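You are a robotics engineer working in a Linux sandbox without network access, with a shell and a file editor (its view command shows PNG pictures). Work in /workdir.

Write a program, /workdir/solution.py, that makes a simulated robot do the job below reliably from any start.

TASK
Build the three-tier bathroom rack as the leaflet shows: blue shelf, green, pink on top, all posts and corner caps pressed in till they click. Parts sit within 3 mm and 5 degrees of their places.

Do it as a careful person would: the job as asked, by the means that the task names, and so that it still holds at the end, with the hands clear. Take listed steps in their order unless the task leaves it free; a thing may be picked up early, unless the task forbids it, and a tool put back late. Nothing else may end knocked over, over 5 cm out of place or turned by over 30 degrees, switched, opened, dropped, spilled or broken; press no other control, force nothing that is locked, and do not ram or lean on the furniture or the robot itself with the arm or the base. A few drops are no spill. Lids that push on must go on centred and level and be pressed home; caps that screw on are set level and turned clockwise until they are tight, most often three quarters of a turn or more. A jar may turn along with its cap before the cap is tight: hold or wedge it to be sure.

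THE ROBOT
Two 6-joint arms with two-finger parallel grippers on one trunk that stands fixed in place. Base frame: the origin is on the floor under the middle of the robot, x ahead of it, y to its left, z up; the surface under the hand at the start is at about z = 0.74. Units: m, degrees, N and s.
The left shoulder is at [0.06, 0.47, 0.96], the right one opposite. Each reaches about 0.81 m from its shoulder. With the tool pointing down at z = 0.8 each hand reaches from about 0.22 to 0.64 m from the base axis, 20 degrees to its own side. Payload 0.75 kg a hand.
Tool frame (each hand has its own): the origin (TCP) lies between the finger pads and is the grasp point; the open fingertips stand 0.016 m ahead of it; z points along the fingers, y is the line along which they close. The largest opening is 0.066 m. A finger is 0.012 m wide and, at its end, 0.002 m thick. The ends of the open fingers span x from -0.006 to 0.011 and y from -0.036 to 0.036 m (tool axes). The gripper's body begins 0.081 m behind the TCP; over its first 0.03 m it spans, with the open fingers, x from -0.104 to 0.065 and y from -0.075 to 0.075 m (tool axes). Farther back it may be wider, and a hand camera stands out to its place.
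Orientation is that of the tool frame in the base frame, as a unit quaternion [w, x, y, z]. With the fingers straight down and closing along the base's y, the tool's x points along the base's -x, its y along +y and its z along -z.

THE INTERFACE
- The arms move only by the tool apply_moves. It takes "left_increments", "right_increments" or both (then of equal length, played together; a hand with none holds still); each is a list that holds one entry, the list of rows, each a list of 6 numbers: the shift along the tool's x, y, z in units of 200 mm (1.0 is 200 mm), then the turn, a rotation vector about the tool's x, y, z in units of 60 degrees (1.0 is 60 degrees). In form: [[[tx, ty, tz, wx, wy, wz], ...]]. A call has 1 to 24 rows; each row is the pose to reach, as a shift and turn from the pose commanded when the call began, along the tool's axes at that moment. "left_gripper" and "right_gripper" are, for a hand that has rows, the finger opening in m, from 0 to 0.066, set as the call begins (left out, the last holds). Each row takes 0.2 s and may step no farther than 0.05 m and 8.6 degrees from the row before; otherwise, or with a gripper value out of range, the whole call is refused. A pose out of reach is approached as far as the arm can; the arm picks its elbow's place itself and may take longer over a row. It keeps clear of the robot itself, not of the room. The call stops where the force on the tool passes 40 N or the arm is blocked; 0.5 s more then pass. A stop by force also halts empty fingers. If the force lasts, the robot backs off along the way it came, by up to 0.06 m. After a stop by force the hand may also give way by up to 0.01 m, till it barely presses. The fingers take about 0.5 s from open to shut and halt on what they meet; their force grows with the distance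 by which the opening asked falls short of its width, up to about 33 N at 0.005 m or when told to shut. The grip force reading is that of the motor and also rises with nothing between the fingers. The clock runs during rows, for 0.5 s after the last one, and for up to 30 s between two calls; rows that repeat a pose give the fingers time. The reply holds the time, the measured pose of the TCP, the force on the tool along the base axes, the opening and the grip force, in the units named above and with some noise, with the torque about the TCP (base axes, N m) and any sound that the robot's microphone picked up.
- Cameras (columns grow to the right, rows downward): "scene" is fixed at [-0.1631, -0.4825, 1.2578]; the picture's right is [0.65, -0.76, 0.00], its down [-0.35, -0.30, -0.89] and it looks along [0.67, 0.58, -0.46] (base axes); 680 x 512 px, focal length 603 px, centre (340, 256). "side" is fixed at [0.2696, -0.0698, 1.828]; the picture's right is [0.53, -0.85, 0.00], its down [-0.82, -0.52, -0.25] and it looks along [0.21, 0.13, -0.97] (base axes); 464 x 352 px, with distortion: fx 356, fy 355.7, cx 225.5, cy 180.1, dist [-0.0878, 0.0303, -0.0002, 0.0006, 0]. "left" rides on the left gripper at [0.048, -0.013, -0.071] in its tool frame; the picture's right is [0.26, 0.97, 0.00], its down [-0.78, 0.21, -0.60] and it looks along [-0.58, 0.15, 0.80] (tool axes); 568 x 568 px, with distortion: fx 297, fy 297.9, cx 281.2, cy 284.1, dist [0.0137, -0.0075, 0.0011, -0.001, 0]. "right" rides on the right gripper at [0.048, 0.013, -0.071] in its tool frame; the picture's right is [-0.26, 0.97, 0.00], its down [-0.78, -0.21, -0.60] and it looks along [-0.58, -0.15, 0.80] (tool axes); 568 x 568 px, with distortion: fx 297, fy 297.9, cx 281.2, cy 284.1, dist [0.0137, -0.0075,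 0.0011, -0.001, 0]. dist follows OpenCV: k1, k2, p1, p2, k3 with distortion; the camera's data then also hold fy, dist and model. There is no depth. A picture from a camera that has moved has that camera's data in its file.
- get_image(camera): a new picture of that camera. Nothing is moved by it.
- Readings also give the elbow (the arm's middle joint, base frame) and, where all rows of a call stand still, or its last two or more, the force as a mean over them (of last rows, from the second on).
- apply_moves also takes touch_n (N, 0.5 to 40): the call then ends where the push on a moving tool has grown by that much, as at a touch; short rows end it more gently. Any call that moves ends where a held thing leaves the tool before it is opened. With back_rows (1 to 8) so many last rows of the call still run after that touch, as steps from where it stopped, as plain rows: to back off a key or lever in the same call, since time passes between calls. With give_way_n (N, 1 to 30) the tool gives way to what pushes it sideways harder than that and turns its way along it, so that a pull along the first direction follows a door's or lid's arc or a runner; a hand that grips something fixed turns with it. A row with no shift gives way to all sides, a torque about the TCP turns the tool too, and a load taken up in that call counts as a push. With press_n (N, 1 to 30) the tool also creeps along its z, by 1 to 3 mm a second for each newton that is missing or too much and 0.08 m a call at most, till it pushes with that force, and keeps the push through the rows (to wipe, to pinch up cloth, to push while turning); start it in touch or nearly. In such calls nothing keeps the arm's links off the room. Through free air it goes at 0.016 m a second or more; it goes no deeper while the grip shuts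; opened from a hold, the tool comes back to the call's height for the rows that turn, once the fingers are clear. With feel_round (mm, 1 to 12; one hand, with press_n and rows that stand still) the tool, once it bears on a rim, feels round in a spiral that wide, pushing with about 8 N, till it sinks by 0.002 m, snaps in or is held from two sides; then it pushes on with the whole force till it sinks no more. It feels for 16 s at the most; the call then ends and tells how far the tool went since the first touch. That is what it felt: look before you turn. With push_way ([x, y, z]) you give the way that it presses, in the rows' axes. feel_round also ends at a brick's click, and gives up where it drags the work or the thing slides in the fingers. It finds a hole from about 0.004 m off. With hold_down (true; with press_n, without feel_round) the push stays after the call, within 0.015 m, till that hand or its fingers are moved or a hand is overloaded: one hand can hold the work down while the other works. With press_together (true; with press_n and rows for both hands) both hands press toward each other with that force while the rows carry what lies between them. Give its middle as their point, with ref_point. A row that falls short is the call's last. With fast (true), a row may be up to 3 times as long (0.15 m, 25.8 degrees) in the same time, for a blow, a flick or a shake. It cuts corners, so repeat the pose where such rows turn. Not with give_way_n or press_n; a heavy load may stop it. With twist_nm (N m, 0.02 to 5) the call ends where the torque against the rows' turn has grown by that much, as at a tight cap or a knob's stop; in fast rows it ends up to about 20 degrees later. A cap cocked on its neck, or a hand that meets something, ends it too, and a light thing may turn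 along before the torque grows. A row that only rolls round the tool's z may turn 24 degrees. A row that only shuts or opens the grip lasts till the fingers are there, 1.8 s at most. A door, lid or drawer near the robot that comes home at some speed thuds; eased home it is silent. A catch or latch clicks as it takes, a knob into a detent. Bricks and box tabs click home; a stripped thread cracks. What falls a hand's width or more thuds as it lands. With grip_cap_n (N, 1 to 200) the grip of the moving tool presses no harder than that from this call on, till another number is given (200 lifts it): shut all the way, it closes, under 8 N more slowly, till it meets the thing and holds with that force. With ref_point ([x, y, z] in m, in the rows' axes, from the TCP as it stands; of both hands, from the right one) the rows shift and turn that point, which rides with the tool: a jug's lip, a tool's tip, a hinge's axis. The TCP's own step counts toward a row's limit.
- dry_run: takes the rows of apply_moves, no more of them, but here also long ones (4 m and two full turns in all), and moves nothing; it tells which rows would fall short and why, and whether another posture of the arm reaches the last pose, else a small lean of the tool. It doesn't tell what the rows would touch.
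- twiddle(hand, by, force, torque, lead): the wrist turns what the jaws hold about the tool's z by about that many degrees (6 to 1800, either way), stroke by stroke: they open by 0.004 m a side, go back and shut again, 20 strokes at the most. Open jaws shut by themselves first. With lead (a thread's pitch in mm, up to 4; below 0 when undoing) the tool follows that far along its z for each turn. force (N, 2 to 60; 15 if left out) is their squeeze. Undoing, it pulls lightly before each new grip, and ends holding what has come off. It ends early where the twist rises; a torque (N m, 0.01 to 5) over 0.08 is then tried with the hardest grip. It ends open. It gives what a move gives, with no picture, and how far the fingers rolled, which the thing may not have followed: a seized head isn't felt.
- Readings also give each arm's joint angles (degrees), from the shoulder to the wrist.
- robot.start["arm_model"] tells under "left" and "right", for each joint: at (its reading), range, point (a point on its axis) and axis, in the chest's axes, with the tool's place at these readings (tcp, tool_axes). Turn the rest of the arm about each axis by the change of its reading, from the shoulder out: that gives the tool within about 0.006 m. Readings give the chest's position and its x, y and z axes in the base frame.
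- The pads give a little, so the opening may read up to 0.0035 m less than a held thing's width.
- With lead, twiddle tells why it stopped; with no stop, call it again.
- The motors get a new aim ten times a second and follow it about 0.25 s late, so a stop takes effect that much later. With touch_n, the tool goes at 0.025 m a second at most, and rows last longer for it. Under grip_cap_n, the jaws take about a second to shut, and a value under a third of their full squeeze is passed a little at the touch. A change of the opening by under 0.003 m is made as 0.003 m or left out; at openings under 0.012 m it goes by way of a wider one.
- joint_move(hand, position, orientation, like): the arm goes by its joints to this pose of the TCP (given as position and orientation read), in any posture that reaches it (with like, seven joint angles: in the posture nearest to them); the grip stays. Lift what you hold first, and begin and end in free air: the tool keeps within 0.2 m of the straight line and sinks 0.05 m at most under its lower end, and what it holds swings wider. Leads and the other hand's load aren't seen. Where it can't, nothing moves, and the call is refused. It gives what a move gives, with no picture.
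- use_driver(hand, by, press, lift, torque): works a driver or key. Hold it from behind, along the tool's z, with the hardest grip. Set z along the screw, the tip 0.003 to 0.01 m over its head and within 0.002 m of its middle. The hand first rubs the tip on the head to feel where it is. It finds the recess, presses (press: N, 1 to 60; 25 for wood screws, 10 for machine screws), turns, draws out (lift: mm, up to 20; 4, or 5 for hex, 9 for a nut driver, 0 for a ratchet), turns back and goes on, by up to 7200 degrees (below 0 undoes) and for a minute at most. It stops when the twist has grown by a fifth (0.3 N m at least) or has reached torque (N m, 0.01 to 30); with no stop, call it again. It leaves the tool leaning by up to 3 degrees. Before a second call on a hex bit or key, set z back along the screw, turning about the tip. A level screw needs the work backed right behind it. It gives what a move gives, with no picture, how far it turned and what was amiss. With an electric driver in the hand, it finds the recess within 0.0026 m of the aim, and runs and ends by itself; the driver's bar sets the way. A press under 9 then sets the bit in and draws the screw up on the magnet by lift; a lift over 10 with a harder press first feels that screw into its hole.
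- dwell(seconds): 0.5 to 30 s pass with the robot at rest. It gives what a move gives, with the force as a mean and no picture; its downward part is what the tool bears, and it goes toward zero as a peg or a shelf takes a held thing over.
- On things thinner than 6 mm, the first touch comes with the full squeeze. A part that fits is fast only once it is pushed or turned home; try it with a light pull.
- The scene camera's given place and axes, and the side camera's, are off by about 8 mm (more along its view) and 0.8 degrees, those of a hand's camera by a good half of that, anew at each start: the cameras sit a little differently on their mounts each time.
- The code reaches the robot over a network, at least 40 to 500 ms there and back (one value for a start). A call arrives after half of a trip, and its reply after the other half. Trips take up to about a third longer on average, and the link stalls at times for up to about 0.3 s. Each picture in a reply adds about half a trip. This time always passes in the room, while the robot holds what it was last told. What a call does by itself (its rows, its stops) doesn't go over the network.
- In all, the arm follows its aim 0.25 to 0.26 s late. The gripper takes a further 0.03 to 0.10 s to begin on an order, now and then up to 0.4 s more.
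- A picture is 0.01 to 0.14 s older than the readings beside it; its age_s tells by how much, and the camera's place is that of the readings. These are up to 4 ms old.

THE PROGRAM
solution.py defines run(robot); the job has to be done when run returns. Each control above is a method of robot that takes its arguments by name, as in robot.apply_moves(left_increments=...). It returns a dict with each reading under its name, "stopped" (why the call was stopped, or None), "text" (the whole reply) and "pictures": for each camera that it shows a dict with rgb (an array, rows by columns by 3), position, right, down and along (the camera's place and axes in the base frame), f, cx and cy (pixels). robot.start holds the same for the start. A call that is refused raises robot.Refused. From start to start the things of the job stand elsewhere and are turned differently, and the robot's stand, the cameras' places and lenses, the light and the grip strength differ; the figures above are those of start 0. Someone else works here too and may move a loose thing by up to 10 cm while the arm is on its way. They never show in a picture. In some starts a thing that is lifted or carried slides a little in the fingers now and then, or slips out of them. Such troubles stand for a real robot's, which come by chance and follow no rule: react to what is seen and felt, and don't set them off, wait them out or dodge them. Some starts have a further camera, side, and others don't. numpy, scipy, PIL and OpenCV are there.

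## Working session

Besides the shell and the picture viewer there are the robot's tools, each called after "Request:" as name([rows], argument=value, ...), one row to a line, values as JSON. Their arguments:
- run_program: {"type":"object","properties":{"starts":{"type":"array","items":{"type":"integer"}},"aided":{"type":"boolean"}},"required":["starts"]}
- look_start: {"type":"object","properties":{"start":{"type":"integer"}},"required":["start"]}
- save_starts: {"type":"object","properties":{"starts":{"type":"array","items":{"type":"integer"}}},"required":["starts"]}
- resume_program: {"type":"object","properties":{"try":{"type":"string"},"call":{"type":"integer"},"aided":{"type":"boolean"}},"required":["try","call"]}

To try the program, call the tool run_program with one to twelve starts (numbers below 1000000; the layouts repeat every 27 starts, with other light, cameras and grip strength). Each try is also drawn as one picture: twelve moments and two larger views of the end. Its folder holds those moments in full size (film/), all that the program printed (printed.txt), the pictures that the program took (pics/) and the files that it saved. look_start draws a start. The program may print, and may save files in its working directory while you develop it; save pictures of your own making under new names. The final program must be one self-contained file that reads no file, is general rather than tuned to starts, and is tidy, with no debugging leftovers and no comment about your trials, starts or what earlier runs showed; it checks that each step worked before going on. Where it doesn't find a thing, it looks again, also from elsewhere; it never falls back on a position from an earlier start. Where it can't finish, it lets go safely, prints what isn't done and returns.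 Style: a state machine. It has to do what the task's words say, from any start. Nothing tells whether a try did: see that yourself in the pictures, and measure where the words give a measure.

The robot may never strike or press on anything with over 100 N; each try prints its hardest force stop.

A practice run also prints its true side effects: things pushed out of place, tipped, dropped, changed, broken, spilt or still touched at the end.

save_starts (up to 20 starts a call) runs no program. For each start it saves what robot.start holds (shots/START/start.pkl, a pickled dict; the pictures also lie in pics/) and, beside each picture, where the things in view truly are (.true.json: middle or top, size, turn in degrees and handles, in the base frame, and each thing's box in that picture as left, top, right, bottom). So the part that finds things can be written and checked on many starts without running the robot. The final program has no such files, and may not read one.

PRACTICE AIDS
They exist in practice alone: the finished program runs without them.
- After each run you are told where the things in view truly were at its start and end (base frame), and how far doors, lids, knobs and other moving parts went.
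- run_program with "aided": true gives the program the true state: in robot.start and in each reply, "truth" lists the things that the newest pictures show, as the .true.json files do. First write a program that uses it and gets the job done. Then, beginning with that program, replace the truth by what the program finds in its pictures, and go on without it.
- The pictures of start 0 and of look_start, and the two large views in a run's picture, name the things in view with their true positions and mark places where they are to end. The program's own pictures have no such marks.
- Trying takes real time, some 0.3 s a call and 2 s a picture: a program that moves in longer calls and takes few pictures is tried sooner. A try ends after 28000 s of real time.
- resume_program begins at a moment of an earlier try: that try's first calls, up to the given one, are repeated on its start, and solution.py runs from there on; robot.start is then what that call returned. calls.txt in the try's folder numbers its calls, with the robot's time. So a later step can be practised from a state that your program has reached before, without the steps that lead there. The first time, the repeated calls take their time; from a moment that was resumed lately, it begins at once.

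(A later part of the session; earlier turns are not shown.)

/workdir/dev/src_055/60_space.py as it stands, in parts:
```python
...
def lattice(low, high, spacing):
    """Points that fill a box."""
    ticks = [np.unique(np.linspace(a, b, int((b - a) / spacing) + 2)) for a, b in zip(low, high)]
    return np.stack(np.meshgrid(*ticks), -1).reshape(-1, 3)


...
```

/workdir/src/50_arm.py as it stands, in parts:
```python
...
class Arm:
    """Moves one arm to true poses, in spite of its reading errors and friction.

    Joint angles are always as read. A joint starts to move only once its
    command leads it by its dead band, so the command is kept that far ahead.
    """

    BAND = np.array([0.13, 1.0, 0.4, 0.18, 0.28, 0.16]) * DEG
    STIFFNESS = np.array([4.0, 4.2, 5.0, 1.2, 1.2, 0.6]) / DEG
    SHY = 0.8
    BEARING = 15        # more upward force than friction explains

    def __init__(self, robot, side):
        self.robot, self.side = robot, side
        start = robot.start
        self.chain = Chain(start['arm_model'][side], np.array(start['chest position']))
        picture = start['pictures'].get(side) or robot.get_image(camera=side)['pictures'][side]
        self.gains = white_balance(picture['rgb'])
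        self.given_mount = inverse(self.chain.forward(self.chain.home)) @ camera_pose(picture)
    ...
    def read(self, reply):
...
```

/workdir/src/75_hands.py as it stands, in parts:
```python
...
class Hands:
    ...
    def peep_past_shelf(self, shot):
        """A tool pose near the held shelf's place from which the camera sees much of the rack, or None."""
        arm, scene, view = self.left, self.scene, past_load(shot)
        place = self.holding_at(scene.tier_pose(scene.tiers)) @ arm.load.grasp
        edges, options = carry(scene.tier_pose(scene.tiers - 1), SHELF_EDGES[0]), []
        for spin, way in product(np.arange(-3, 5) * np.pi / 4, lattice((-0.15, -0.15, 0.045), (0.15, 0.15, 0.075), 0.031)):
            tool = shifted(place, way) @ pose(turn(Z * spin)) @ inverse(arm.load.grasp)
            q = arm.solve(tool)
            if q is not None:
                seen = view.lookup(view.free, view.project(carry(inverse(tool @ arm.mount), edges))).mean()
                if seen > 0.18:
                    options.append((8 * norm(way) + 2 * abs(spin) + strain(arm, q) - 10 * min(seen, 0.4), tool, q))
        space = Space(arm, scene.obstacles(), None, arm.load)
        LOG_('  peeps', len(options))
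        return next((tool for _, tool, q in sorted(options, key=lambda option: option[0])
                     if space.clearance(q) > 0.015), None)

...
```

```bash
cd /workdir/dev; python - <<'E'
from ed import *
import re
p='/workdir/src/50_arm.py'; s=open(p).read()
s=s.replace("    SHY = 0.8\n    BEARING = 15        #","    SHY = 0.85          # share of the dead band by which a joint that turns back is led\n    BEARING = 15        #")
open(p,'w').write(s)
p='/workdir/src/75_hands.py'; s=open(p).read()
s=s.replace("""        for spin, way in product(np.arange(-3, 5) * np.pi / 4, lattice((-0.15, -0.15, 0.045), (0.15, 0.15, 0.075), 0.031)):
""","""        ways = lattice((-0.15, -0.15, 0.045), (0.15, 0.15, 0.075), 0.031)
        for spin, way in product(np.arange(-3, 5) * np.pi / 4, ways):
""")
open(p,'w').write(s)
E
python build.py /workdir/dev/cand_059.py; cat dev_solution.py; cat /workdir/src/75_hands.py
```

```text
unused __post_init__ 1051
unused local reach hull_marks
unused local reach measure
2669 lines
import sys;sys.path.insert(0,'/workdir/dev')
from exp import *
def run(robot): dev_run(robot)
# ------------------------------------------------------- what the hands do

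SEARCH_PATTERN = np.array([0 * X, 0 * X, X, -X, Y, -Y]) * 1.5 * MM
AROUND = np.array(list(product((0, -6, 6), (0, -6, 6), [0]))) * MM
TIP = np.array([PAD, 0, FINGERTIP])
EMPTY = 0.8 * MM        # shut fingers read less than this
SHIFTS = [pose(None, (x * MM, 0, z * MM)) for x, z in product((0, -4.8, 4.8), (0, -5, 7))]
SLIDES = [shift @ pose(turn(Y * tilt * DEG)) for tilt in (0, -11, 11) for shift in SHIFTS]      # between the pads


def sight_pin(shots, kind, expected, prior, reaches=(12, 8, 5, 3, 2, 2)):
    return fit(shots, pin_marks(kind), expected, prior, reaches)


def sight_load(arm, sight, slides=SLIDES):
    """Fit a hand's load where it should be, unless it fits clearly better where it may have slid to."""
    def merit(fitted):
        # A shelf fits about as well one floor slot along, so a shift across the pads must earn its place.
        across = carry(inverse(arm.pose) @ fitted.pose @ inverse(arm.load.grasp), TIP)[0] - PAD
        return fitted.hits * fitted.share / (1 + (across / 0.012) ** 2)

    found = sight(arm.pose @ arm.load.grasp)
    slid = sight(max((sight(arm.pose @ slide @ arm.load.grasp) for slide in slides), key=merit).pose)
    LOG_('  slid?', round(merit(slid) / max(merit(found), 1), 2), round(slid.share, 2), gap(slid.pose, found.pose) / np.repeat([MM, DEG], 3))
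    lead = 1.3 if arm.load.what is CAP else 1.15
    return slid if slid.share > 0.45 and merit(slid) > lead * merit(found) else found


def past_load(shot):
    """The picture without what the hand's load hides."""
    load = shot.arm.load
    if load is None:
        return shot
    if load.what in COLOURS:
        return shot.without([], cv2.dilate(shot.coloured(load.what).astype(np.uint8), np.ones((25, 25), np.uint8)))
    return shot.without(Pin(load.what, shot.tool @ load.grasp).pieces)


class Hands:
    """The two arms' skills. Each checks its own result and raises Trouble if it is amiss."""

    def __init__(self, robot):
        self.left, self.right = Arm(robot, 'left'), Arm(robot, 'right')
        self.scene = Scene(self.left.chain.shoulder)
        self.random = np.random.default_rng(0)

    @property
    def holder(self):
        return next((arm for arm in (self.left, self.right) if arm.load is not None), None)

    def other(self, arm):
        return self.right if arm is self.left else self.left

    def other_cloud(self, arm):
        other = self.other(arm)
        held = [] if other.load is None else [other.load.cloud(other.pose @ other.load.grasp)]
        return np.vstack([arm_cloud(other, other.q)] + held)

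    # Travel

    def travel(self, arm, q, opening=None):
        """Go to a posture round all that is known. False if there is no way."""
        widest = max(arm.opening, opening or 0)
        alone, beside = (Space(arm, clouds, widest, arm.load).clearance(q) for clouds in ([], [self.other_cloud(arm)]))
        if beside < min(alone, 0.018):
            return False
        route = Space(arm, self.scene.obstacles() + [self.other_cloud(arm)], widest, arm.load).route(q)
        if route is not None:
            arm.swing(*route, opening=opening)
        return route is not None

    def park(self, arm):
        rest = arm.chain.shoulder + (0.27, -0.06 * np.sign(arm.chain.shoulder[1]), 0.15)
        axes = aimed(arm.azimuth(rest), 0, np.clip(arm.q[5], -90 * DEG, 90 * DEG))
        if not self.travel(arm, arm.solve(pose(axes, rest))):
            raise Trouble(f'the {arm.side} arm finds no way to its rest')

    def go(self, arm, T, opening=None):
        """Go to a tool pose, sending the other arm away if it is in the way."""
        q = None if T is None else arm.solve(T)
        if q is None:
            raise Trouble(f"a place is out of the {arm.side} arm's reach")
        if not self.travel(arm, q, opening):
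            self.park(self.other(arm))
            if not self.travel(arm, q, opening):
                raise Trouble(f'the {arm.side} arm finds no way')

    @staticmethod
    def draw_back(arm, way):
        """Shift the tool by as much of this way as the arm can."""
        for share in (1, 0.7, 0.4):
            if arm.line_to(shifted(arm.pose, share * way), 0.01) is not None:
                return arm.slide(shifted(arm.pose, share * way), 0.008)

    def get_clear(self, arm):
        """Feel whether the load is still there, and take the hand out of close quarters."""
        load = arm.load
        if load is not None and arm.grip(0) < EMPTY:
            arm.load = None
            if load.what in COLOURS:
                T = arm.pose @ load.grasp
                self.scene.shelves[load.what] = flat_pose(*T[:2, 3], load.rest[2, 3], heading(T[:3, 0]))
        space = Space(arm, self.scene.obstacles() + [self.other_cloud(arm)], None, arm.load)
        if space.clearance(arm.q) < 0.012:
            if arm.load is None:
                self.let_go(arm)
            else:
                self.draw_back(arm, 0.03 * Z)

    # Gripping

    def close_on(self, arm, tool, grip, what):
        """Come in along the fingers and shut them."""
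        arm.slide(backed(tool, 4 * MM))
        arm.settle(backed(tool, 2 * MM), TIP, (0.8 * MM, 1.2 * MM, 1.8 * MM), twist=1.5 * DEG)
        if norm(gap(tool, arm.pose)[:3]) > 6 * MM:
            raise Trouble(f'something is in the way of the {arm.side} hand')
        arm.slide(tool, touching=True)
        self.shut_on(arm, grip, what)

    def shut_on(self, arm, grip, what, excess=3 * MM):
        """Shut the fingers, and feel whether the part is between them."""
        width = arm.grip(0)
        LOG_('  shut on', what, round(width / MM, 1), 'of', grip.width / MM)
        if not max(grip.width - 5 * MM, EMPTY) < width < grip.width + excess:
            arm.grip(grip.opening)
            self.draw_back(arm, -STANDOFF * arm.pose[:3, 2])
            raise Trouble(f'the {arm.side} hand shut to {width / MM:.1f} mm on a {what}')

    def let_go(self, arm, play=12 * MM):
        """Open a little and draw back along the fingers."""
        arm.load = None
        arm.grip(arm.opening + play)
        self.draw_back(arm, -0.045 * arm.pose[:3, 2])

    def gauge_pin(self, arm, shot):
        """Measure how the pin sits in the fingers, unless they hold it by a peg and so hide it."""
        kind = arm.load.what
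        if not 0 < arm.load.held_at < kind.body:
            return
        prior = spread_in(shot.tool, (2, 0.5, 2), (0.6, 4, 0.6))
        found = sight_load(arm, lambda T: sight_pin([shot], kind, T, prior, (10, 7, 5, 3, 2, 2)))
        DEBUG('gauge', shot, kind, found, shot.tool @ arm.load.grasp)
        if found.share < 0.4:
            raise Trouble(f'the {kind.name} is not seen in the {arm.side} hand')
        arm.load.grasp = inverse(shot.tool) @ found.pose

    def look_closely(self, arm, pin):
        """Place a loose pin exactly, from the hand that hovers over it."""
        shot, guesses = arm.look(), [pin.pose]
        if pin.kind is CAP:
            guesses.append(lying(CAP, pin.middle, heading(-pin.pose[:3, 2])))
        spread = ((8, 8, 2), (1.5, 1.5, 0.1)) if pin.upright else ((2, 8, 8), (15, 1.5, 0.1))
        for ways in ([np.zeros(3)], AROUND):
            found = max((sight_pin([shot], pin.kind, shifted(T, way), spread_in(T, *spread))
                         for T, way in product(guesses, ways)), key=lambda fitted: fitted.hits)
            if found.share > 0.6:
                break
        DEBUG('pick', shot, pin.kind, found, pin.pose)
        if found.share < 0.45:
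            raise Trouble(f'a {pin.kind.name} is not where it was')
        pin.pose = found.pose

    def pick_pin(self, pin, arm, grips):
        """Take a loose post or cap, after a close look at it."""
        grip = None
        for attempt in range(5):
            _, grip = best_grip(arm, self.scene.obstacles(pin), pin.pose, grips, lambda way: 1.5 * (way is not grip))
            if grip is None:
                raise Trouble(f'the {arm.side} hand has no grip on a {pin.kind.name}')
            hover = backed(pin.pose @ inverse(grip.grasp), STANDOFF)
            way = gap(hover, arm.pose)
            if attempt and norm(way[:3]) < 0.01 and norm(way[3:]) < 10 * DEG:
                break
            self.go(arm, hover, grip.opening)
            self.look_closely(arm, pin)
        else:
            raise Trouble(f'the {pin.kind.name} keeps shifting')
        if abs(arm.opening - grip.opening) > 3 * MM:
            arm.grip(grip.opening)
        self.close_on(arm, pin.pose @ inverse(grip.grasp), grip, pin.kind.name)
        self.scene.pins.remove(pin)
        rough = grip.slew is not None
        T = pin.pose @ grip.slew if rough else pin.pose
        arm.load = Load(pin.kind, inverse(arm.pose) @ T, None if pin.upright else T, rough)
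        self.draw_back(arm, 0.03 * Z)
        if not rough:
            arm.load.centre()
            if pin.kind is POST:
                self.gauge_pin(arm, arm.look())

    def set_pin_down(self, arm, place):
        pin, tool = Pin(arm.load.what, place), place @ inverse(arm.load.grasp)
        self.go(arm, shifted(tool, 0.03 * Z))
        arm.slide(shifted(tool, 4 * MM * Z), 0.008)
        arm.settle(shifted(tool, 3 * MM * Z), TIP, (3 * MM, 3 * MM, MM), np.eye(3), 3 * DEG)
        arm.slide(tool, touching=True)
        self.scene.pins.append(pin)
        self.let_go(arm)
        return pin

    def sweep(self, cap, arm, first, last):
        """Push a cap along the table with the held post."""
        tip = carry(arm.load.grasp, -PEG * Z)
        self.go(arm, shifted(first, 0.04 * Z))
        arm.slide(shifted(first, 3 * MM * Z), 0.008)
        arm.settle(first, tip, (3 * MM, 3 * MM, MM), np.eye(3), 3 * DEG)
        arm.slide(last, 0.004, touching=True)
        cap.pose = shifted(cap.pose, gap(last, first)[:3] - 0.016 * unit(gap(last, first)[:3]))
        self.draw_back(arm, 0.04 * Z)
        self.gauge_pin(arm, arm.look())

    # From hand to hand

    def plan_handover(self, giver, grips):
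        """A posture of the giver from which the other hand can take the pin, and that grip."""
        taker, side = self.other(giver), np.sign(giver.chain.shoulder[1])
        random, options = self.random, []
        for _ in range(2500):
            place = random.uniform((0.32, -0.2, 0.93), (0.52, 0.2, 1.15))
            azimuth, tilt, roll = random.uniform((10, 20, -180), (110, 100, 180)) * DEG
            tool, grip = pose(aimed(side * azimuth, tilt, roll), place), grips[random.integers(len(grips))]
            q_take = taker.solve(tool)
            q_give = None if q_take is None else giver.solve(tool @ grip.grasp @ inverse(giver.load.grasp))
            if q_give is not None:
                sight = unit(tool[:3, :3] @ (0.07 * Z - taker.mount[:3, 3]))
                risk = 3 * place[2] + 4 * abs(place[0] - 0.47)      # of losing the pin, should it fall
                cost = strain(taker, q_take) + strain(giver, q_give) + 2 * sight[2] + risk
                options.append((cost, q_give, tool, grip))
        obstacles, best = self.scene.obstacles(), (np.inf, None, None)
        for cost, q_give, tool, grip in sorted(options, key=lambda option: option[0]):
            if cost >= best[0]:
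                break
            way = [taker.solve(backed(tool, back)) for back in (0, STANDOFF)]
            away = giver.solve(backed(giver.pose_at(q_give), 0.045))
            if way[1] is None or away is None or np.abs([way[1] - way[0], away - q_give]).max() > 30 * DEG:
                continue
            room = min([Space(taker, obstacles, grip.opening).clearance(q) for q in way]
                       + [Space(giver, obstacles, None, giver.load).clearance(q) for q in (q_give, away)])
            between = Space(taker, [arm_cloud(giver, q_give)], grip.opening).clearance(way[0])
            if room > 0.022 and between > 0:
                best = min(best, (cost + 2 * np.exp(-between / (3 * MM)), q_give, grip), key=lambda b: b[0])
        return best[1:]

    def meet(self, giver, q, grip):
        """Bring the hands together and look at the pin. Gives its pose, or None if it can't be taken from here."""
        taker, load = self.other(giver), giver.load
        self.go(giver, giver.pose_at(q))
        hover = backed(giver.pose @ load.grasp @ inverse(grip.grasp), STANDOFF)
        if taker.solve(hover) is None:
            return None
        self.go(taker, hover, grip.opening)
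        if giver.grip(0) < EMPTY:
            raise Trouble(f'the {giver.side} hand has lost its {load.what.name}')
        pin, shot = giver.pose @ load.grasp, taker.look()
        # Seen from its peg, a cap's outline tells little of its distance and nothing of its tilt.
        spread, slides = ((3, 3, 0.8), SHIFTS) if load.peg_is_free else (3, SLIDES)
        found = sight_load(giver, lambda T: sight_pin([shot], load.what, T, spread_in(T, spread, (2, 2, 0.1))), slides)
        DEBUG('take', shot, load.what, found, pin)
        if found.share < 0.35:
            return None
        if norm(found.pose[:3, 3] - pin[:3, 3]) > 0.012 or angle_between(found.pose[:3, 2], pin[:3, 2]) > 10 * DEG:
            load.grasp = inverse(giver.pose) @ found.pose
            return None
        return found.pose

    def take_head(self, taker, cap, grip):
        """Shut on the head of an offered cap, and give its pose.

        The giver's fingers lie just behind the head, and its arm creeps, so this is done by eye.
        """
        taker.slide(backed(cap @ inverse(grip.grasp), 5 * MM))
        for _ in range(7):
            shot = taker.look()
            found = sight_pin([shot], CAP, cap, spread_in(cap, 3, (0.3, 0.3, 0.1)))
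            DEBUG('closer', shot, CAP, found, cap)
            cap = found.pose if found.share > 0.6 else cap
            if np.abs(gap(inverse(taker.pose) @ cap, grip.grasp)[:3] - 0.5 * MM * Z).max() < 2 * MM:
                self.shut_on(taker, grip, CAP.name, excess=-0.5 * MM)
                return cap
            taker.settle(cap @ inverse(grip.grasp), TIP, 1.2 * MM, twist=2 * DEG)
        raise Trouble(f'the {taker.side} hand does not come into line with the cap')

    def hand_over(self, giver):
        """The other hand takes the pin by its free end."""
        taker, load = self.other(giver), giver.load
        if load.what is POST and load.held_at > POST.body / 2:
            load.grasp = load.grasp @ POST_ENDS_SWAPPED
        for _ in range(3):
            q, grip = self.plan_handover(giver, top_grips(load.what, peg=load.peg_is_free))
            pin = None if grip is None else self.meet(giver, q, grip)
            LOG_('  handover', grip is not None, pin is not None)
            if pin is None:
                continue
            if load.what is CAP and not load.peg_is_free:
                pin = self.take_head(taker, pin, grip)
            else:
                self.close_on(taker, pin @ inverse(grip.grasp), grip, load.what.name)
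            taker.load = Load(load.what, inverse(taker.pose) @ pin)
            taker.load.centre()
            return self.let_go(giver)
        load.rough = True
        raise Trouble(f'the {load.what.name} cannot be passed from hand to hand')

    # Building

    def sight_tier(self, shot, tier):
        """The pose of the rack's top shelf."""
        expected = self.scene.tier_pose(tier)
        view = past_load(shot).without([piece for pin in self.scene.rack_pins() for piece in pin.pieces
                                        if pin.pose[2, 3] > expected[2, 3] - 0.01])
        found = refine_shelf(view, COLOURS[tier], expected, spread_in(expected, (10, 10, 3), (1, 1, 3)))
        DEBUG('tier', view, COLOURS[tier], found, expected)
        if not good_shelf(found):
            raise Trouble('the rack is not where it was')
        self.scene.note_tier(found.pose)
        return found.pose

    def pose_over(self, shelf, hole, grasp, obstacles, room=0.012):
        """The tool pose that brings a held pin to a shelf's hole, with the camera over the shelf; or None."""
        arm, options = self.left, []
        space = Space(arm, obstacles, 0.032)
        for spin in np.arange(24) * np.pi / 12:
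            tool = shelf @ pose(turn(Z * spin), hole) @ inverse(grasp)
            way = [arm.solve(shifted(tool, lift * Z)) for lift in (-0.005, 0.045)]
            if way[0] is not None and way[1] is not None:
                facing = unit(shelf[:3, :3] @ -hole) @ tool[:3, 0]
                options.append((strain(arm, way[0]) + strain(arm, way[1]) - min(facing, 0.6), tool, way))
        return next((tool for _, tool, way in sorted(options, key=lambda option: option[0])
                     if space.clearance(way[1]) > room), None)

    def hover_over(self, tier, corner, grasp, opening=None):
        for room in (0.012, 0.006, 0.001):
            tool = self.pose_over(self.scene.tier_pose(tier), HOLES[corner], grasp, self.scene.obstacles(), room)
            if tool is not None:
                self.go(self.left, shifted(tool, 0.04 * Z), opening)
                return tool
        raise Trouble('a corner of the rack is out of reach')

    def seat_pin(self, tier, corner):
        """Put the left hand's pin into a corner, press it and let go."""
        arm, scene = self.left, self.scene
        self.hover_over(tier, corner, arm.load.grasp)
        clicks = arm.clicks
        for offset in SEARCH_PATTERN:
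            shot = arm.look()
            self.gauge_pin(arm, shot)
            shelf, grasp = self.sight_tier(shot, tier), arm.load.grasp
            seat = pose(frame_along(shelf[:3, 2], (shot.tool @ grasp)[:3, 0]), carry(shelf, HOLES[corner]) + offset)
            tool, tip = seat @ inverse(grasp), carry(grasp, -PEG * Z)
            if self.feel_in(tool, tip, PEG):
                break
            arm.slide(shifted(tool, 0.04 * Z))
        else:
            raise Trouble(f'the {arm.load.what.name} does not find its hole')
        arm.load = None
        scene.seated.add((tier, corner))
        if arm.clicks <= clicks:
            arm.press(tip, 20, 5 * MM)
        self.let_go(arm)
        if arm.clicks > clicks:
            scene.clicked.add((tier, corner))

    def feel_in(self, tool, point, depth, twist=1.0 * DEG):
        """Lower the left hand's load over the last bit of a plug fit. False if it sits on the rim."""
        arm = self.left
        above = shifted(tool, (depth + 4 * MM) * Z)
        arm.slide(above)
        arm.settle(above, point, axes=np.eye(3), twist=twist)
        LOG_('  above', (carry(arm.pose, point) - carry(tool, point)) / MM, gap(arm.pose, tool)[3:] / DEG, arm.force)
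        for lift, leeway in ((depth - 6 * MM, 3.8 * MM), (0, 6 * MM)):
            arm.slide(shifted(tool, lift * Z), 0.004, touching=True)
            LOG_('  feel_in', lift, (carry(arm.pose, point) - carry(tool, point)) / MM, arm.force)
            if (carry(arm.pose, point) - carry(tool, point))[2] > lift + leeway:
                return False
        return True

    def press_home(self, tier, corner):
        """Press on a seated pin with the shut fingers."""
        arm, scene, top = self.left, self.scene, TIER_PINS[tier].top * Z
        tool = self.hover_over(tier, corner, grasp_at(DOWN, top, 0), 0.0)
        shelf, clicks = self.sight_tier(arm.look(), tier), arm.clicks
        tool = shifted(tool, carry(shelf, HOLES[corner] + top) - carry(tool, TIP))
        arm.slide(shifted(tool, 8 * MM * Z))
        arm.settle(shifted(tool, 8 * MM * Z), TIP)
        arm.slide(tool, 0.004, touching=True)
        proud = arm.press(TIP, 35, 8 * MM) - carry(tool, TIP)[2]
        LOG_('  pressed home', arm.clicks - clicks, proud / MM)
        arm.slide(shifted(tool, 0.03 * Z))
        if arm.clicks > clicks:
            scene.clicked.add((tier, corner))
        elif abs(proud) > 3 * MM:
            raise Trouble(f'a {TIER_PINS[tier].name} does not go home')

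    # Shelves

    def gauge_shelf(self, arm, shot):
        """Measure how the shelf sits in the fingers."""
        colour = arm.load.what
        found = sight_load(arm, lambda T: refine_shelf(shot, colour, T, belief(4 * MM, 3 * DEG)))
        DEBUG('held', shot, colour, found, shot.tool @ arm.load.grasp)
        if found.share < 0.4 or found.hits < 25:
            raise Trouble(f'the {colour} shelf is not seen in the hand')
        arm.load.grasp = inverse(shot.tool) @ found.pose

    def shelf_goal(self, grasp, place, space, lifts=(-0.005, 0.05)):
        """Cost and tool pose for holding a shelf at a place, either way round, and this far above it."""
        arm, options = self.left, []
        for half_turn in (0, np.pi):
            tool = place @ pose(turn(Z * half_turn)) @ inverse(grasp)
            way = [arm.solve(shifted(tool, lift * Z)) for lift in lifts]
            if all(q is not None and space.clearance(q, 0.02) > 0 for q in way):
                options.append((max(strain(arm, q) for q in way), tool))
        return min(options, key=lambda option: option[0], default=(None, None))

    def shelf_grip(self, shelf, place, here, there):
        """A grip by which a shelf can be taken among the obstacles here and set down among those there."""
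        space = Space(self.left, there, 0.024)
        _, grip = best_grip(self.left, here, shelf, WALL_GRIPS, lambda way: self.shelf_goal(way.grasp, place, space)[0])
        return grip

    def holding_at(self, place):
        """The tool pose that brings the held shelf to a place."""
        space = Space(self.left, self.scene.fixtures())
        _, tool = self.shelf_goal(self.left.load.grasp, place, space, (0, 0.03))
        if tool is None:
            raise Trouble("the shelf's place is out of reach")
        return tool

    def pick_shelf(self, colour, place):
        """Take a shelf by a wall, so that it can be set down at this place."""
        arm, scene = self.left, self.scene
        for attempt in range(5):
            shelf, others = scene.shelves[colour], scene.obstacles(colour)
            grip = self.shelf_grip(shelf, place, others, others)
            if grip is None:
                raise Trouble(f'no grip on the {colour} shelf')
            hover = backed(shelf @ inverse(grip.grasp), STANDOFF)
            way = gap(hover, arm.pose)
            if attempt and norm(way[:3]) < 0.01 and norm(way[3:]) < 5 * DEG:
                break
            self.go(arm, hover, grip.opening)
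            shot = arm.look()
            found = refine_shelf(shot, colour, shelf, spread_in(shelf, (10, 10, 3), (1, 1, 3)))
            DEBUG('shelf', shot, colour, found, shelf)
            if not good_shelf(found):
                raise Trouble(f'the {colour} shelf is not where it was')
            scene.shelves[colour] = found.pose
        else:
            raise Trouble(f'the {colour} shelf keeps shifting')
        self.close_on(arm, shelf @ inverse(grip.grasp), grip, 'shelf')
        arm.load = Load(colour, inverse(arm.pose) @ shelf, scene.shelves.pop(colour))
        self.draw_back(arm, 0.03 * Z)
        self.gauge_shelf(arm, arm.look())

    def set_shelf_down(self, place):
        arm, colour = self.left, self.left.load.what
        self.go(arm, shifted(self.holding_at(place), 0.03 * Z))
        self.gauge_shelf(arm, arm.look())
        tool = self.holding_at(place)
        arm.slide(shifted(tool, -3 * MM * Z), 0.008, touching=True)
        self.scene.shelves[colour] = tool @ arm.load.grasp
        self.let_go(arm, 18 * MM)

    def peep_past_shelf(self, shot):
        """A tool pose near the held shelf's place from which the camera sees much of the rack, or None."""
        arm, scene, view = self.left, self.scene, past_load(shot)
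        place = self.holding_at(scene.tier_pose(scene.tiers)) @ arm.load.grasp
        edges, options = carry(scene.tier_pose(scene.tiers - 1), SHELF_EDGES[0]), []
        ways = lattice((-0.15, -0.15, 0.045), (0.15, 0.15, 0.075), 0.031)
        for spin, way in product(np.arange(-3, 5) * np.pi / 4, ways):
            tool = shifted(place, way) @ pose(turn(Z * spin)) @ inverse(arm.load.grasp)
            q = arm.solve(tool)
            if q is not None:
                seen = view.lookup(view.free, view.project(carry(inverse(tool @ arm.mount), edges))).mean()
                if seen > 0.18:
                    options.append((8 * norm(way) + 2 * abs(spin) + strain(arm, q) - 10 * min(seen, 0.4), tool, q))
        space = Space(arm, scene.obstacles(), None, arm.load)
        LOG_('  peeps', len(options))
        return next((tool for _, tool, q in sorted(options, key=lambda option: option[0])
                     if space.clearance(q) > 0.015), None)

    def seat_shelf(self):
        """Lower the held shelf on to the four posts and let go."""
        arm, scene = self.left, self.scene
        tier = scene.tiers
        for offset in SEARCH_PATTERN:
            lookout = self.peep_past_shelf(arm.look())
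            if lookout is not None:
                self.go(arm, lookout)
                self.sight_tier(arm.look(), tier - 1)
            place = shifted(scene.tier_pose(tier), offset)
            self.go(arm, shifted(self.holding_at(place), 0.03 * Z))
            self.gauge_shelf(arm, arm.look())
            if self.feel_in(self.holding_at(place), arm.load.grasp[:3, 3], PEG, 0.35 * DEG):
                self.gauge_shelf(arm, arm.look())
                heights = carry(arm.pose @ arm.load.grasp, HOLES)[:, 2] - place[2, 3]
                LOG_('  corner heights', heights / MM)
                if heights.max() < 7 * MM:
                    scene.tiers += 1
                    return self.let_go(arm, 18 * MM)
            self.draw_back(arm, 0.03 * Z)
            self.gauge_shelf(arm, arm.look())
            arm.load.skip_slot()
        raise Trouble('the shelf does not find the posts')
```

```bash
cd /workdir/src; cat 90_job.py; cat 00_header.py
```

```text
# ------------------------------------------------------- the state machine

MOST_STEPS = 500
MOST_SETBACKS = 7       # in a row, with nothing added to the rack
MOST_DETOURS = 16       # caps moved or swept
MOST_PRESSES = 3        # on a pin that is down but gives no click


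class Job:
    """Each state does one step and returns the next state."""

    def __init__(self, robot):
        self.hands = Hands(robot)
        self.scene, self.left, self.right = self.hands.scene, self.hands.left, self.hands.right
        self.eyes, self.planner = Eyes(self.hands), Planner(self.hands)
        self.setbacks = self.detours = 0
        self.shelf_move = None      # a shelf that is to be moved, and its place
        self.presses = Counter()    # by tier and corner

    def run(self, state):
        for _ in range(MOST_STEPS):
            progress = self.scene.tiers + len(self.scene.clicked)
            try:
                STATE(self, state)
                state = state()
            except Trouble as trouble:
                print(f'{state.__name__}: {trouble}')
                self.count_setbacks(self.setbacks + 1)
                state = self.recover
            if state is None:
                return
            if self.scene.tiers + len(self.scene.clicked) > progress:
                self.count_setbacks(0)
            if self.setbacks > MOST_SETBACKS:
                break
        self.give_up()

    def count_setbacks(self, count):
        self.setbacks = count
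        for arm in (self.left, self.right):
            arm.whim = self.hands.random.normal(0, 0.15 * np.clip(count - 1, 0, 3), 6)

    @property
    def tier(self):
        """The tier that is getting its pins."""
        return self.scene.tiers - 1

    @property
    def all_clicks_heard(self):
        return self.left.clicks + self.right.clicks >= len(self.scene.seated)

    def corners_not_in(self, done):
        return [corner for corner in range(len(HOLES)) if (self.tier, corner) not in done]

    # Finding out

    def calibrate(self):
        self.hands.park(self.right)
        self.eyes.find_shelves()
        self.eyes.calibrate()
        return self.survey

    def survey(self):
        self.eyes.survey()
        return self.choose_site

    def choose_site(self):
        self.shelf_move = self.planner.choose_site() if self.scene.tiers == 1 else None
        return self.decide if self.shelf_move is None else self.clear_place

    def decide(self):
        self.planner.site = self.scene.shelves['blue']
        if self.hands.holder is not None:
            return self.sweep if self.hands.holder.load.what is POST else self.pass_pin
        if self.corners_not_in(self.scene.clicked) != self.corners_not_in(self.scene.seated):
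            return self.press_pin
        if self.detours < MOST_DETOURS and self.move_pin(self.planner.pin_to_move()):
            return self.decide
        if self.corners_not_in(self.scene.seated):
            return self.fetch_pin
        return self.check_tier

    # Making room

    def move_pin(self, way, *reserved):
        """Put an awkward pin in a better place. False if there is none to move."""
        if way is None:
            return False
        self.detours += 1
        self.hands.pick_pin(*way)
        arm = self.hands.holder
        self.eyes.find_again(arm, self.hands.set_pin_down(arm, self.planner.resting_place(arm, *reserved)))
        return True

    def clear_place(self):
        if self.left.load is not None:
            self.hands.hand_over(self.left)
        blocking = self.planner.in_the_way(self.shelf_move[1])
        if not blocking:
            return self.move_shelf
        if self.right.load is not None:
            self.put_away(self.right)
            return self.survey
        if not self.move_pin(self.planner.pin_to_move(blocking), self.shelf_move[1]):
            raise Trouble('the place for a shelf cannot be cleared')
        return self.clear_place

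    def move_shelf(self):
        colour, place = self.shelf_move
        self.hands.pick_shelf(colour, place)
        self.hands.set_shelf_down(place)
        return self.choose_site

    def sweep(self):
        """Use the held post as a broom on the caps that lie out of reach."""
        arm = self.hands.holder
        for cap in self.planner.stranded_caps():
            stroke = self.planner.stroke(cap, arm, arm.load)
            if stroke is not None and self.detours < MOST_DETOURS:
                self.detours += 1
                self.hands.sweep(cap, arm, *stroke)
                self.eyes.find_again(arm, cap)
                return self.sweep
        return self.pass_pin

    # Building

    def fetch_pin(self):
        kind = TIER_PINS[self.tier]
        broom = self.planner.broom() if kind is POST and self.detours < MOST_DETOURS else None
        way = broom or self.planner.next_pin(kind, self.planner.direct_ways)
        if way is not None:
            self.hands.pick_pin(*way)
        elif not self.move_pin(self.planner.next_pin(kind, self.planner.any_ways)):
            raise Trouble(f'no {kind.name} is within reach')
        return self.decide

    def pass_pin(self):
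        holder = self.hands.holder
        if holder is self.left and holder.load.in_line:
            return self.seat_pin
        self.hands.hand_over(holder)
        return self.pass_pin

    def seat_pin(self):
        self.hands.seat_pin(self.tier, self.corners_not_in(self.scene.seated)[0])
        return self.decide

    def press_pin(self):
        seat = min(self.scene.seated - self.scene.clicked, key=lambda seat: self.presses[seat])
        if self.all_clicks_heard or self.presses[seat] >= MOST_PRESSES:
            self.scene.clicked.add(seat)
        else:
            self.hands.press_home(*seat)
            self.presses[seat] += 1
        return self.decide

    def check_tier(self):
        """If a click is missing, press the tier's other pins too, and with them those below."""
        seats = {(self.tier, corner) for corner in range(len(HOLES)) if self.presses[self.tier, corner] < MOST_PRESSES}
        if seats and not self.all_clicks_heard:
            self.scene.clicked -= seats
            return self.decide
        return self.add_shelf if self.scene.tiers < len(COLOURS) else self.inspect

    def add_shelf(self):
        self.hands.pick_shelf(COLOURS[self.scene.tiers], self.scene.tier_pose(self.scene.tiers))
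        self.hands.seat_shelf()
        return self.decide

    def inspect(self):
        self.eyes.inspect()
        for arm in (self.left, self.right):
            self.hands.park(arm)
        print('The rack is built.' if self.all_clicks_heard else 'The rack stands, but not every click was heard.')

    # When something is amiss

    def recover(self):
        for arm in sorted((self.left, self.right), key=lambda arm: arm.load is not None):
            self.hands.get_clear(arm)
        holder = self.hands.holder
        if holder is not None and (holder.load.rough or holder.load.what in COLOURS):
            self.put_away(holder)
        return self.survey if self.right.calibrated else self.calibrate

    def give_up(self):
        for arm, step in product((self.left, self.right), (self.hands.get_clear, self.put_away, self.hands.park)):
            try:
                step(arm)
            except Trouble as trouble:
                print(f'give_up: {trouble}')
        scene = self.scene
        print(f'Not finished: {scene.tiers} of {len(COLOURS)} shelves are in place, and {len(scene.clicked)} '
              f'of {len(HOLES) * len(TIER_PINS)} posts and caps are pressed in.')

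    def put_away(self, arm):
        if arm.load is not None and arm.load.what in COLOURS:
            self.hands.set_shelf_down(arm.load.rest)
        elif arm.load is not None:
            self.hands.set_pin_down(arm, self.planner.resting_place(arm))


def run(robot):
    job = Job(robot)
    job.run(job.calibrate)
"""Build the three-tier bathroom rack with two arms.

The hand cameras find the parts, and pictures of the shelves calibrate both
arms. The left hand does all the fitting, pointing straight down. The right
hand fetches the posts and caps and hands them over.
"""
import re
from collections import Counter
from contextlib import suppress
from copy import copy
from dataclasses import dataclass
from functools import cached_property
from itertools import product

import cv2
import numpy as np
from scipy.spatial.transform import Rotation
```

```bash
cd /workdir; cp dev/dev_solution.py solution.py; ls runs | tail -5; cat dev/exp.py | head -120
```

```text
057_start707
057_start708
058_start505
058_start618
058_start706
from lib import *
import lib,traceback,resource
FH=[None];SPY=[None];CNT=[0]
def LOG_(*a):
    if FH[0] is None:FH[0]=open('log.txt','a')
    print(*a,file=FH[0],flush=True)
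def loud(*a):
    LOG_('!!',*a);print(f'[{SPY[0].n} {SPY[0].t:.0f}s]',*a)
class Spy:
    """logs every call"""
    def __init__(s,robot): s.r=robot;s.start=robot.start;s.Refused=robot.Refused;s.n=0;s.t=0;s.truth=robot.start.get('truth');s.calls=open('moves.txt','a');SPY[0]=s
    def __getattr__(s,k):
        f=getattr(s.r,k)
        def g(**a):
            r=f(**a);s.n+=1
            if r.get('truth'):s.truth=r['truth']
            s.t=r.get('time_s',s.t)
            if k!='get_image' and 'time_s' in r:
                h='right' if 'right_increments' in a or a.get('hand')=='right' else 'left'
                extra=[l for l in r['text'].split('\n') if not l.startswith(('right_','left_','chest','time_s','left joints','right joints','truth','stops so far'))]
                line=('   #',s.n,h[0],'t',r['time_s'],'rows',len(a.get(h+'_increments',[[]])[0]),'p',np.array(r[h+'_position'])*1000,'F',r[h+'_contact_force'],'w',r[h+'_grip_width'],r[h+'_grip_force'],{x:y for x,y in a.items() if 'incr' not in x} or '',extra or '')
                print(*line,file=s.calls,flush=True)
                if extra:LOG_(*line)
            return r
        return g
def pr(T): return f'{T[:3,3]*1000} z{T[:3,2].round(3)} yaw {heading(T[:3,0])/DEG:.2f}'
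def pack(s): return dict(rgb=np.float16(s.rgb),eye=s.eye,tool=s.tool,focal=s.focal,centre=s.centre,dist=s.dist,free=np.packbits(s.free),side=s.arm.side,opening=s.opening,q=s.q)
def DEBUG(tag,shot,what,found,expected):
    CNT[0]+=1;g=gap(found.pose,expected)/np.repeat([MM,DEG],3);R=shot.tool[:3,:3]
    LOG_(f'  [{CNT[0]} #{SPY[0].n}] {tag} {shot.arm.side[0]} {getattr(what,"name",what)} share {found.share:.2f} hits {found.hits:.0f} moved(tool) {R.T@g[:3]} {R.T@g[3:]} in tool {(inverse(shot.tool)@found.pose)[:3,3]/MM}')
    def uv(T):
        if isinstance(what,str):return shot.pixels(carry(T,SHELF_EDGES[0]))
        return shot.pixels(carry(T,silhouette(shot,inverse(shot.eye)@T,what.pieces,3)[0]))
    im=canvas(shot,2);dots(im,uv(expected),2,(0,0,255),2);dots(im,uv(found.pose),2,(0,255,255),3);outline_free(im,shot,2)
    cv2.putText(im,f'{CNT[0]} {tag}',(10,40),0,1.2,(255,255,255),2);cv2.imwrite(f'd{CNT[0]:03d}_{tag}.jpg',im,[1,80])
    pickle.dump(dict(pack(shot),tag=tag,what=getattr(what,'name',what),found=found.pose,expected=expected),open(f'd{CNT[0]:03d}.pkl','wb'))
def SHOTS_(shots):
    pickle.dump([pack(s) for s in shots],open(f'shots_{SPY[0].n}.pkl','wb'));LOG_('  shots',SPY[0].n,len(shots))
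class _P(pickle.Pickler):
    def persistent_id(s,o):
        if isinstance(o,(Spy,Fake)):return 'robot'
        if o is POST:return 'POST'
        if o is CAP:return 'CAP'
        if isinstance(o,Shot):return 'shot'
def STATE(job,state):
    s=SPY[0];sc=job.scene
    LOG_(f'== {state.__name__} #{s.n} t {s.t:.0f} tiers {sc.tiers} seated {len(sc.seated)} clicked {len(sc.clicked)} loose {len(sc.pins)}')
    if state.__name__!='calibrate':_P(open(f'ck_{s.n}.pkl','wb')).dump((job,state.__name__))
def restore(robot,f):
    class U(pickle.Unpickler):
        def persistent_load(s,k):return {'robot':robot,'POST':POST,'CAP':CAP,'shot':None}[k]
    job,name=U(open(f,'rb')).load();job.eyes.first_shots=[];job.__dict__.setdefault('presses',Counter());return job,name
def hooks():
    lib.LOG_,lib.DEBUG,lib.SHOTS_,lib.STATE,lib.print=LOG_,DEBUG,SHOTS_,STATE,loud
def dev_run(robot,run=None,call=None,state=None):
    hooks();robot=Spy(robot);t=time.process_time()
    if run is None: job=Job(robot);name='calibrate'
    else:
        job,name=restore(robot,glob.glob(f'/workdir/runs/{run}/ck_{call}.pkl')[0]);robot.n=call
        job.left.read(robot.start);job.right.read(robot.start)
    try:job.run(getattr(job,state or name))
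    except Exception:
        LOG_(traceback.format_exc());print(traceback.format_exc()[-900:])
    loud('end: setbacks',job.setbacks,'detours',job.detours,'cpu',round(time.process_time()-t),'MB',resource.getrusage(0).ru_maxrss//1024)
def dev_resume(robot,*options,patch=None):
    """options: (run,call[,state]); takes the checkpoint whose arms stand as the robot's do"""
    def off(o):
        job,_=restore(None,f'/workdir/runs/{o[0]}/ck_{o[1]}.pkl')
        return sum(np.abs(a.q-a.chain.angles(robot.start[a.side+'_joint angles'])).sum() for a in(job.left,job.right))
    o=min(options,key=off);print('resuming',o,round(off(o),3))
    if patch:patch(o)
    dev_run(robot,*o)
def inject_drops(robot,p_post=0.15,p_cap=0.2,seed=0):
    """development only: let go of a carried pin now and then"""
    rng=np.random.default_rng([seed,int(abs(robot.start['left_position'][0])*1e5)]);swing,play=Arm.swing,Arm.play
    def swing2(s,*g,**k):
        s._drop=s.load is not None and s.load.what not in COLOURS and rng.random()<(p_post if s.load.what is POST else p_cap) and s.calibrated and not lib.NO_DROP[0]
        try:swing(s,*g,**k)
        finally:s._drop=False
    def play2(s,c,opening=None):
        if not getattr(s,'_drop',False):return play(s,c,opening)
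        k=int(rng.uniform(0.1,1)*len(c));k=min(max(k,1),len(c)-1);play(s,c[:k]);s._drop=False
        loud('DROP',s.side,s.load.what.name,(s.pose@s.load.grasp)[:3,3].round(3))
        play(s,c[k:k+2],s.opening+0.012);s.grip(0);s.command=s.q.copy();raise Trouble('injected drop')
    Arm.swing,Arm.play=swing2,play2
    lib.NO_DROP=[False];survey=Eyes.survey
    def survey2(s):
        lib.NO_DROP[0]=True
        try:survey(s)
        finally:lib.NO_DROP[0]=False
        LOG_('  known',[(p.kind.name,p.middle.round(3).tolist()) for p in s.scene.pins if not p.upright],'missing',s.missing(POST),s.missing(CAP))
    Eyes.survey=survey2
```

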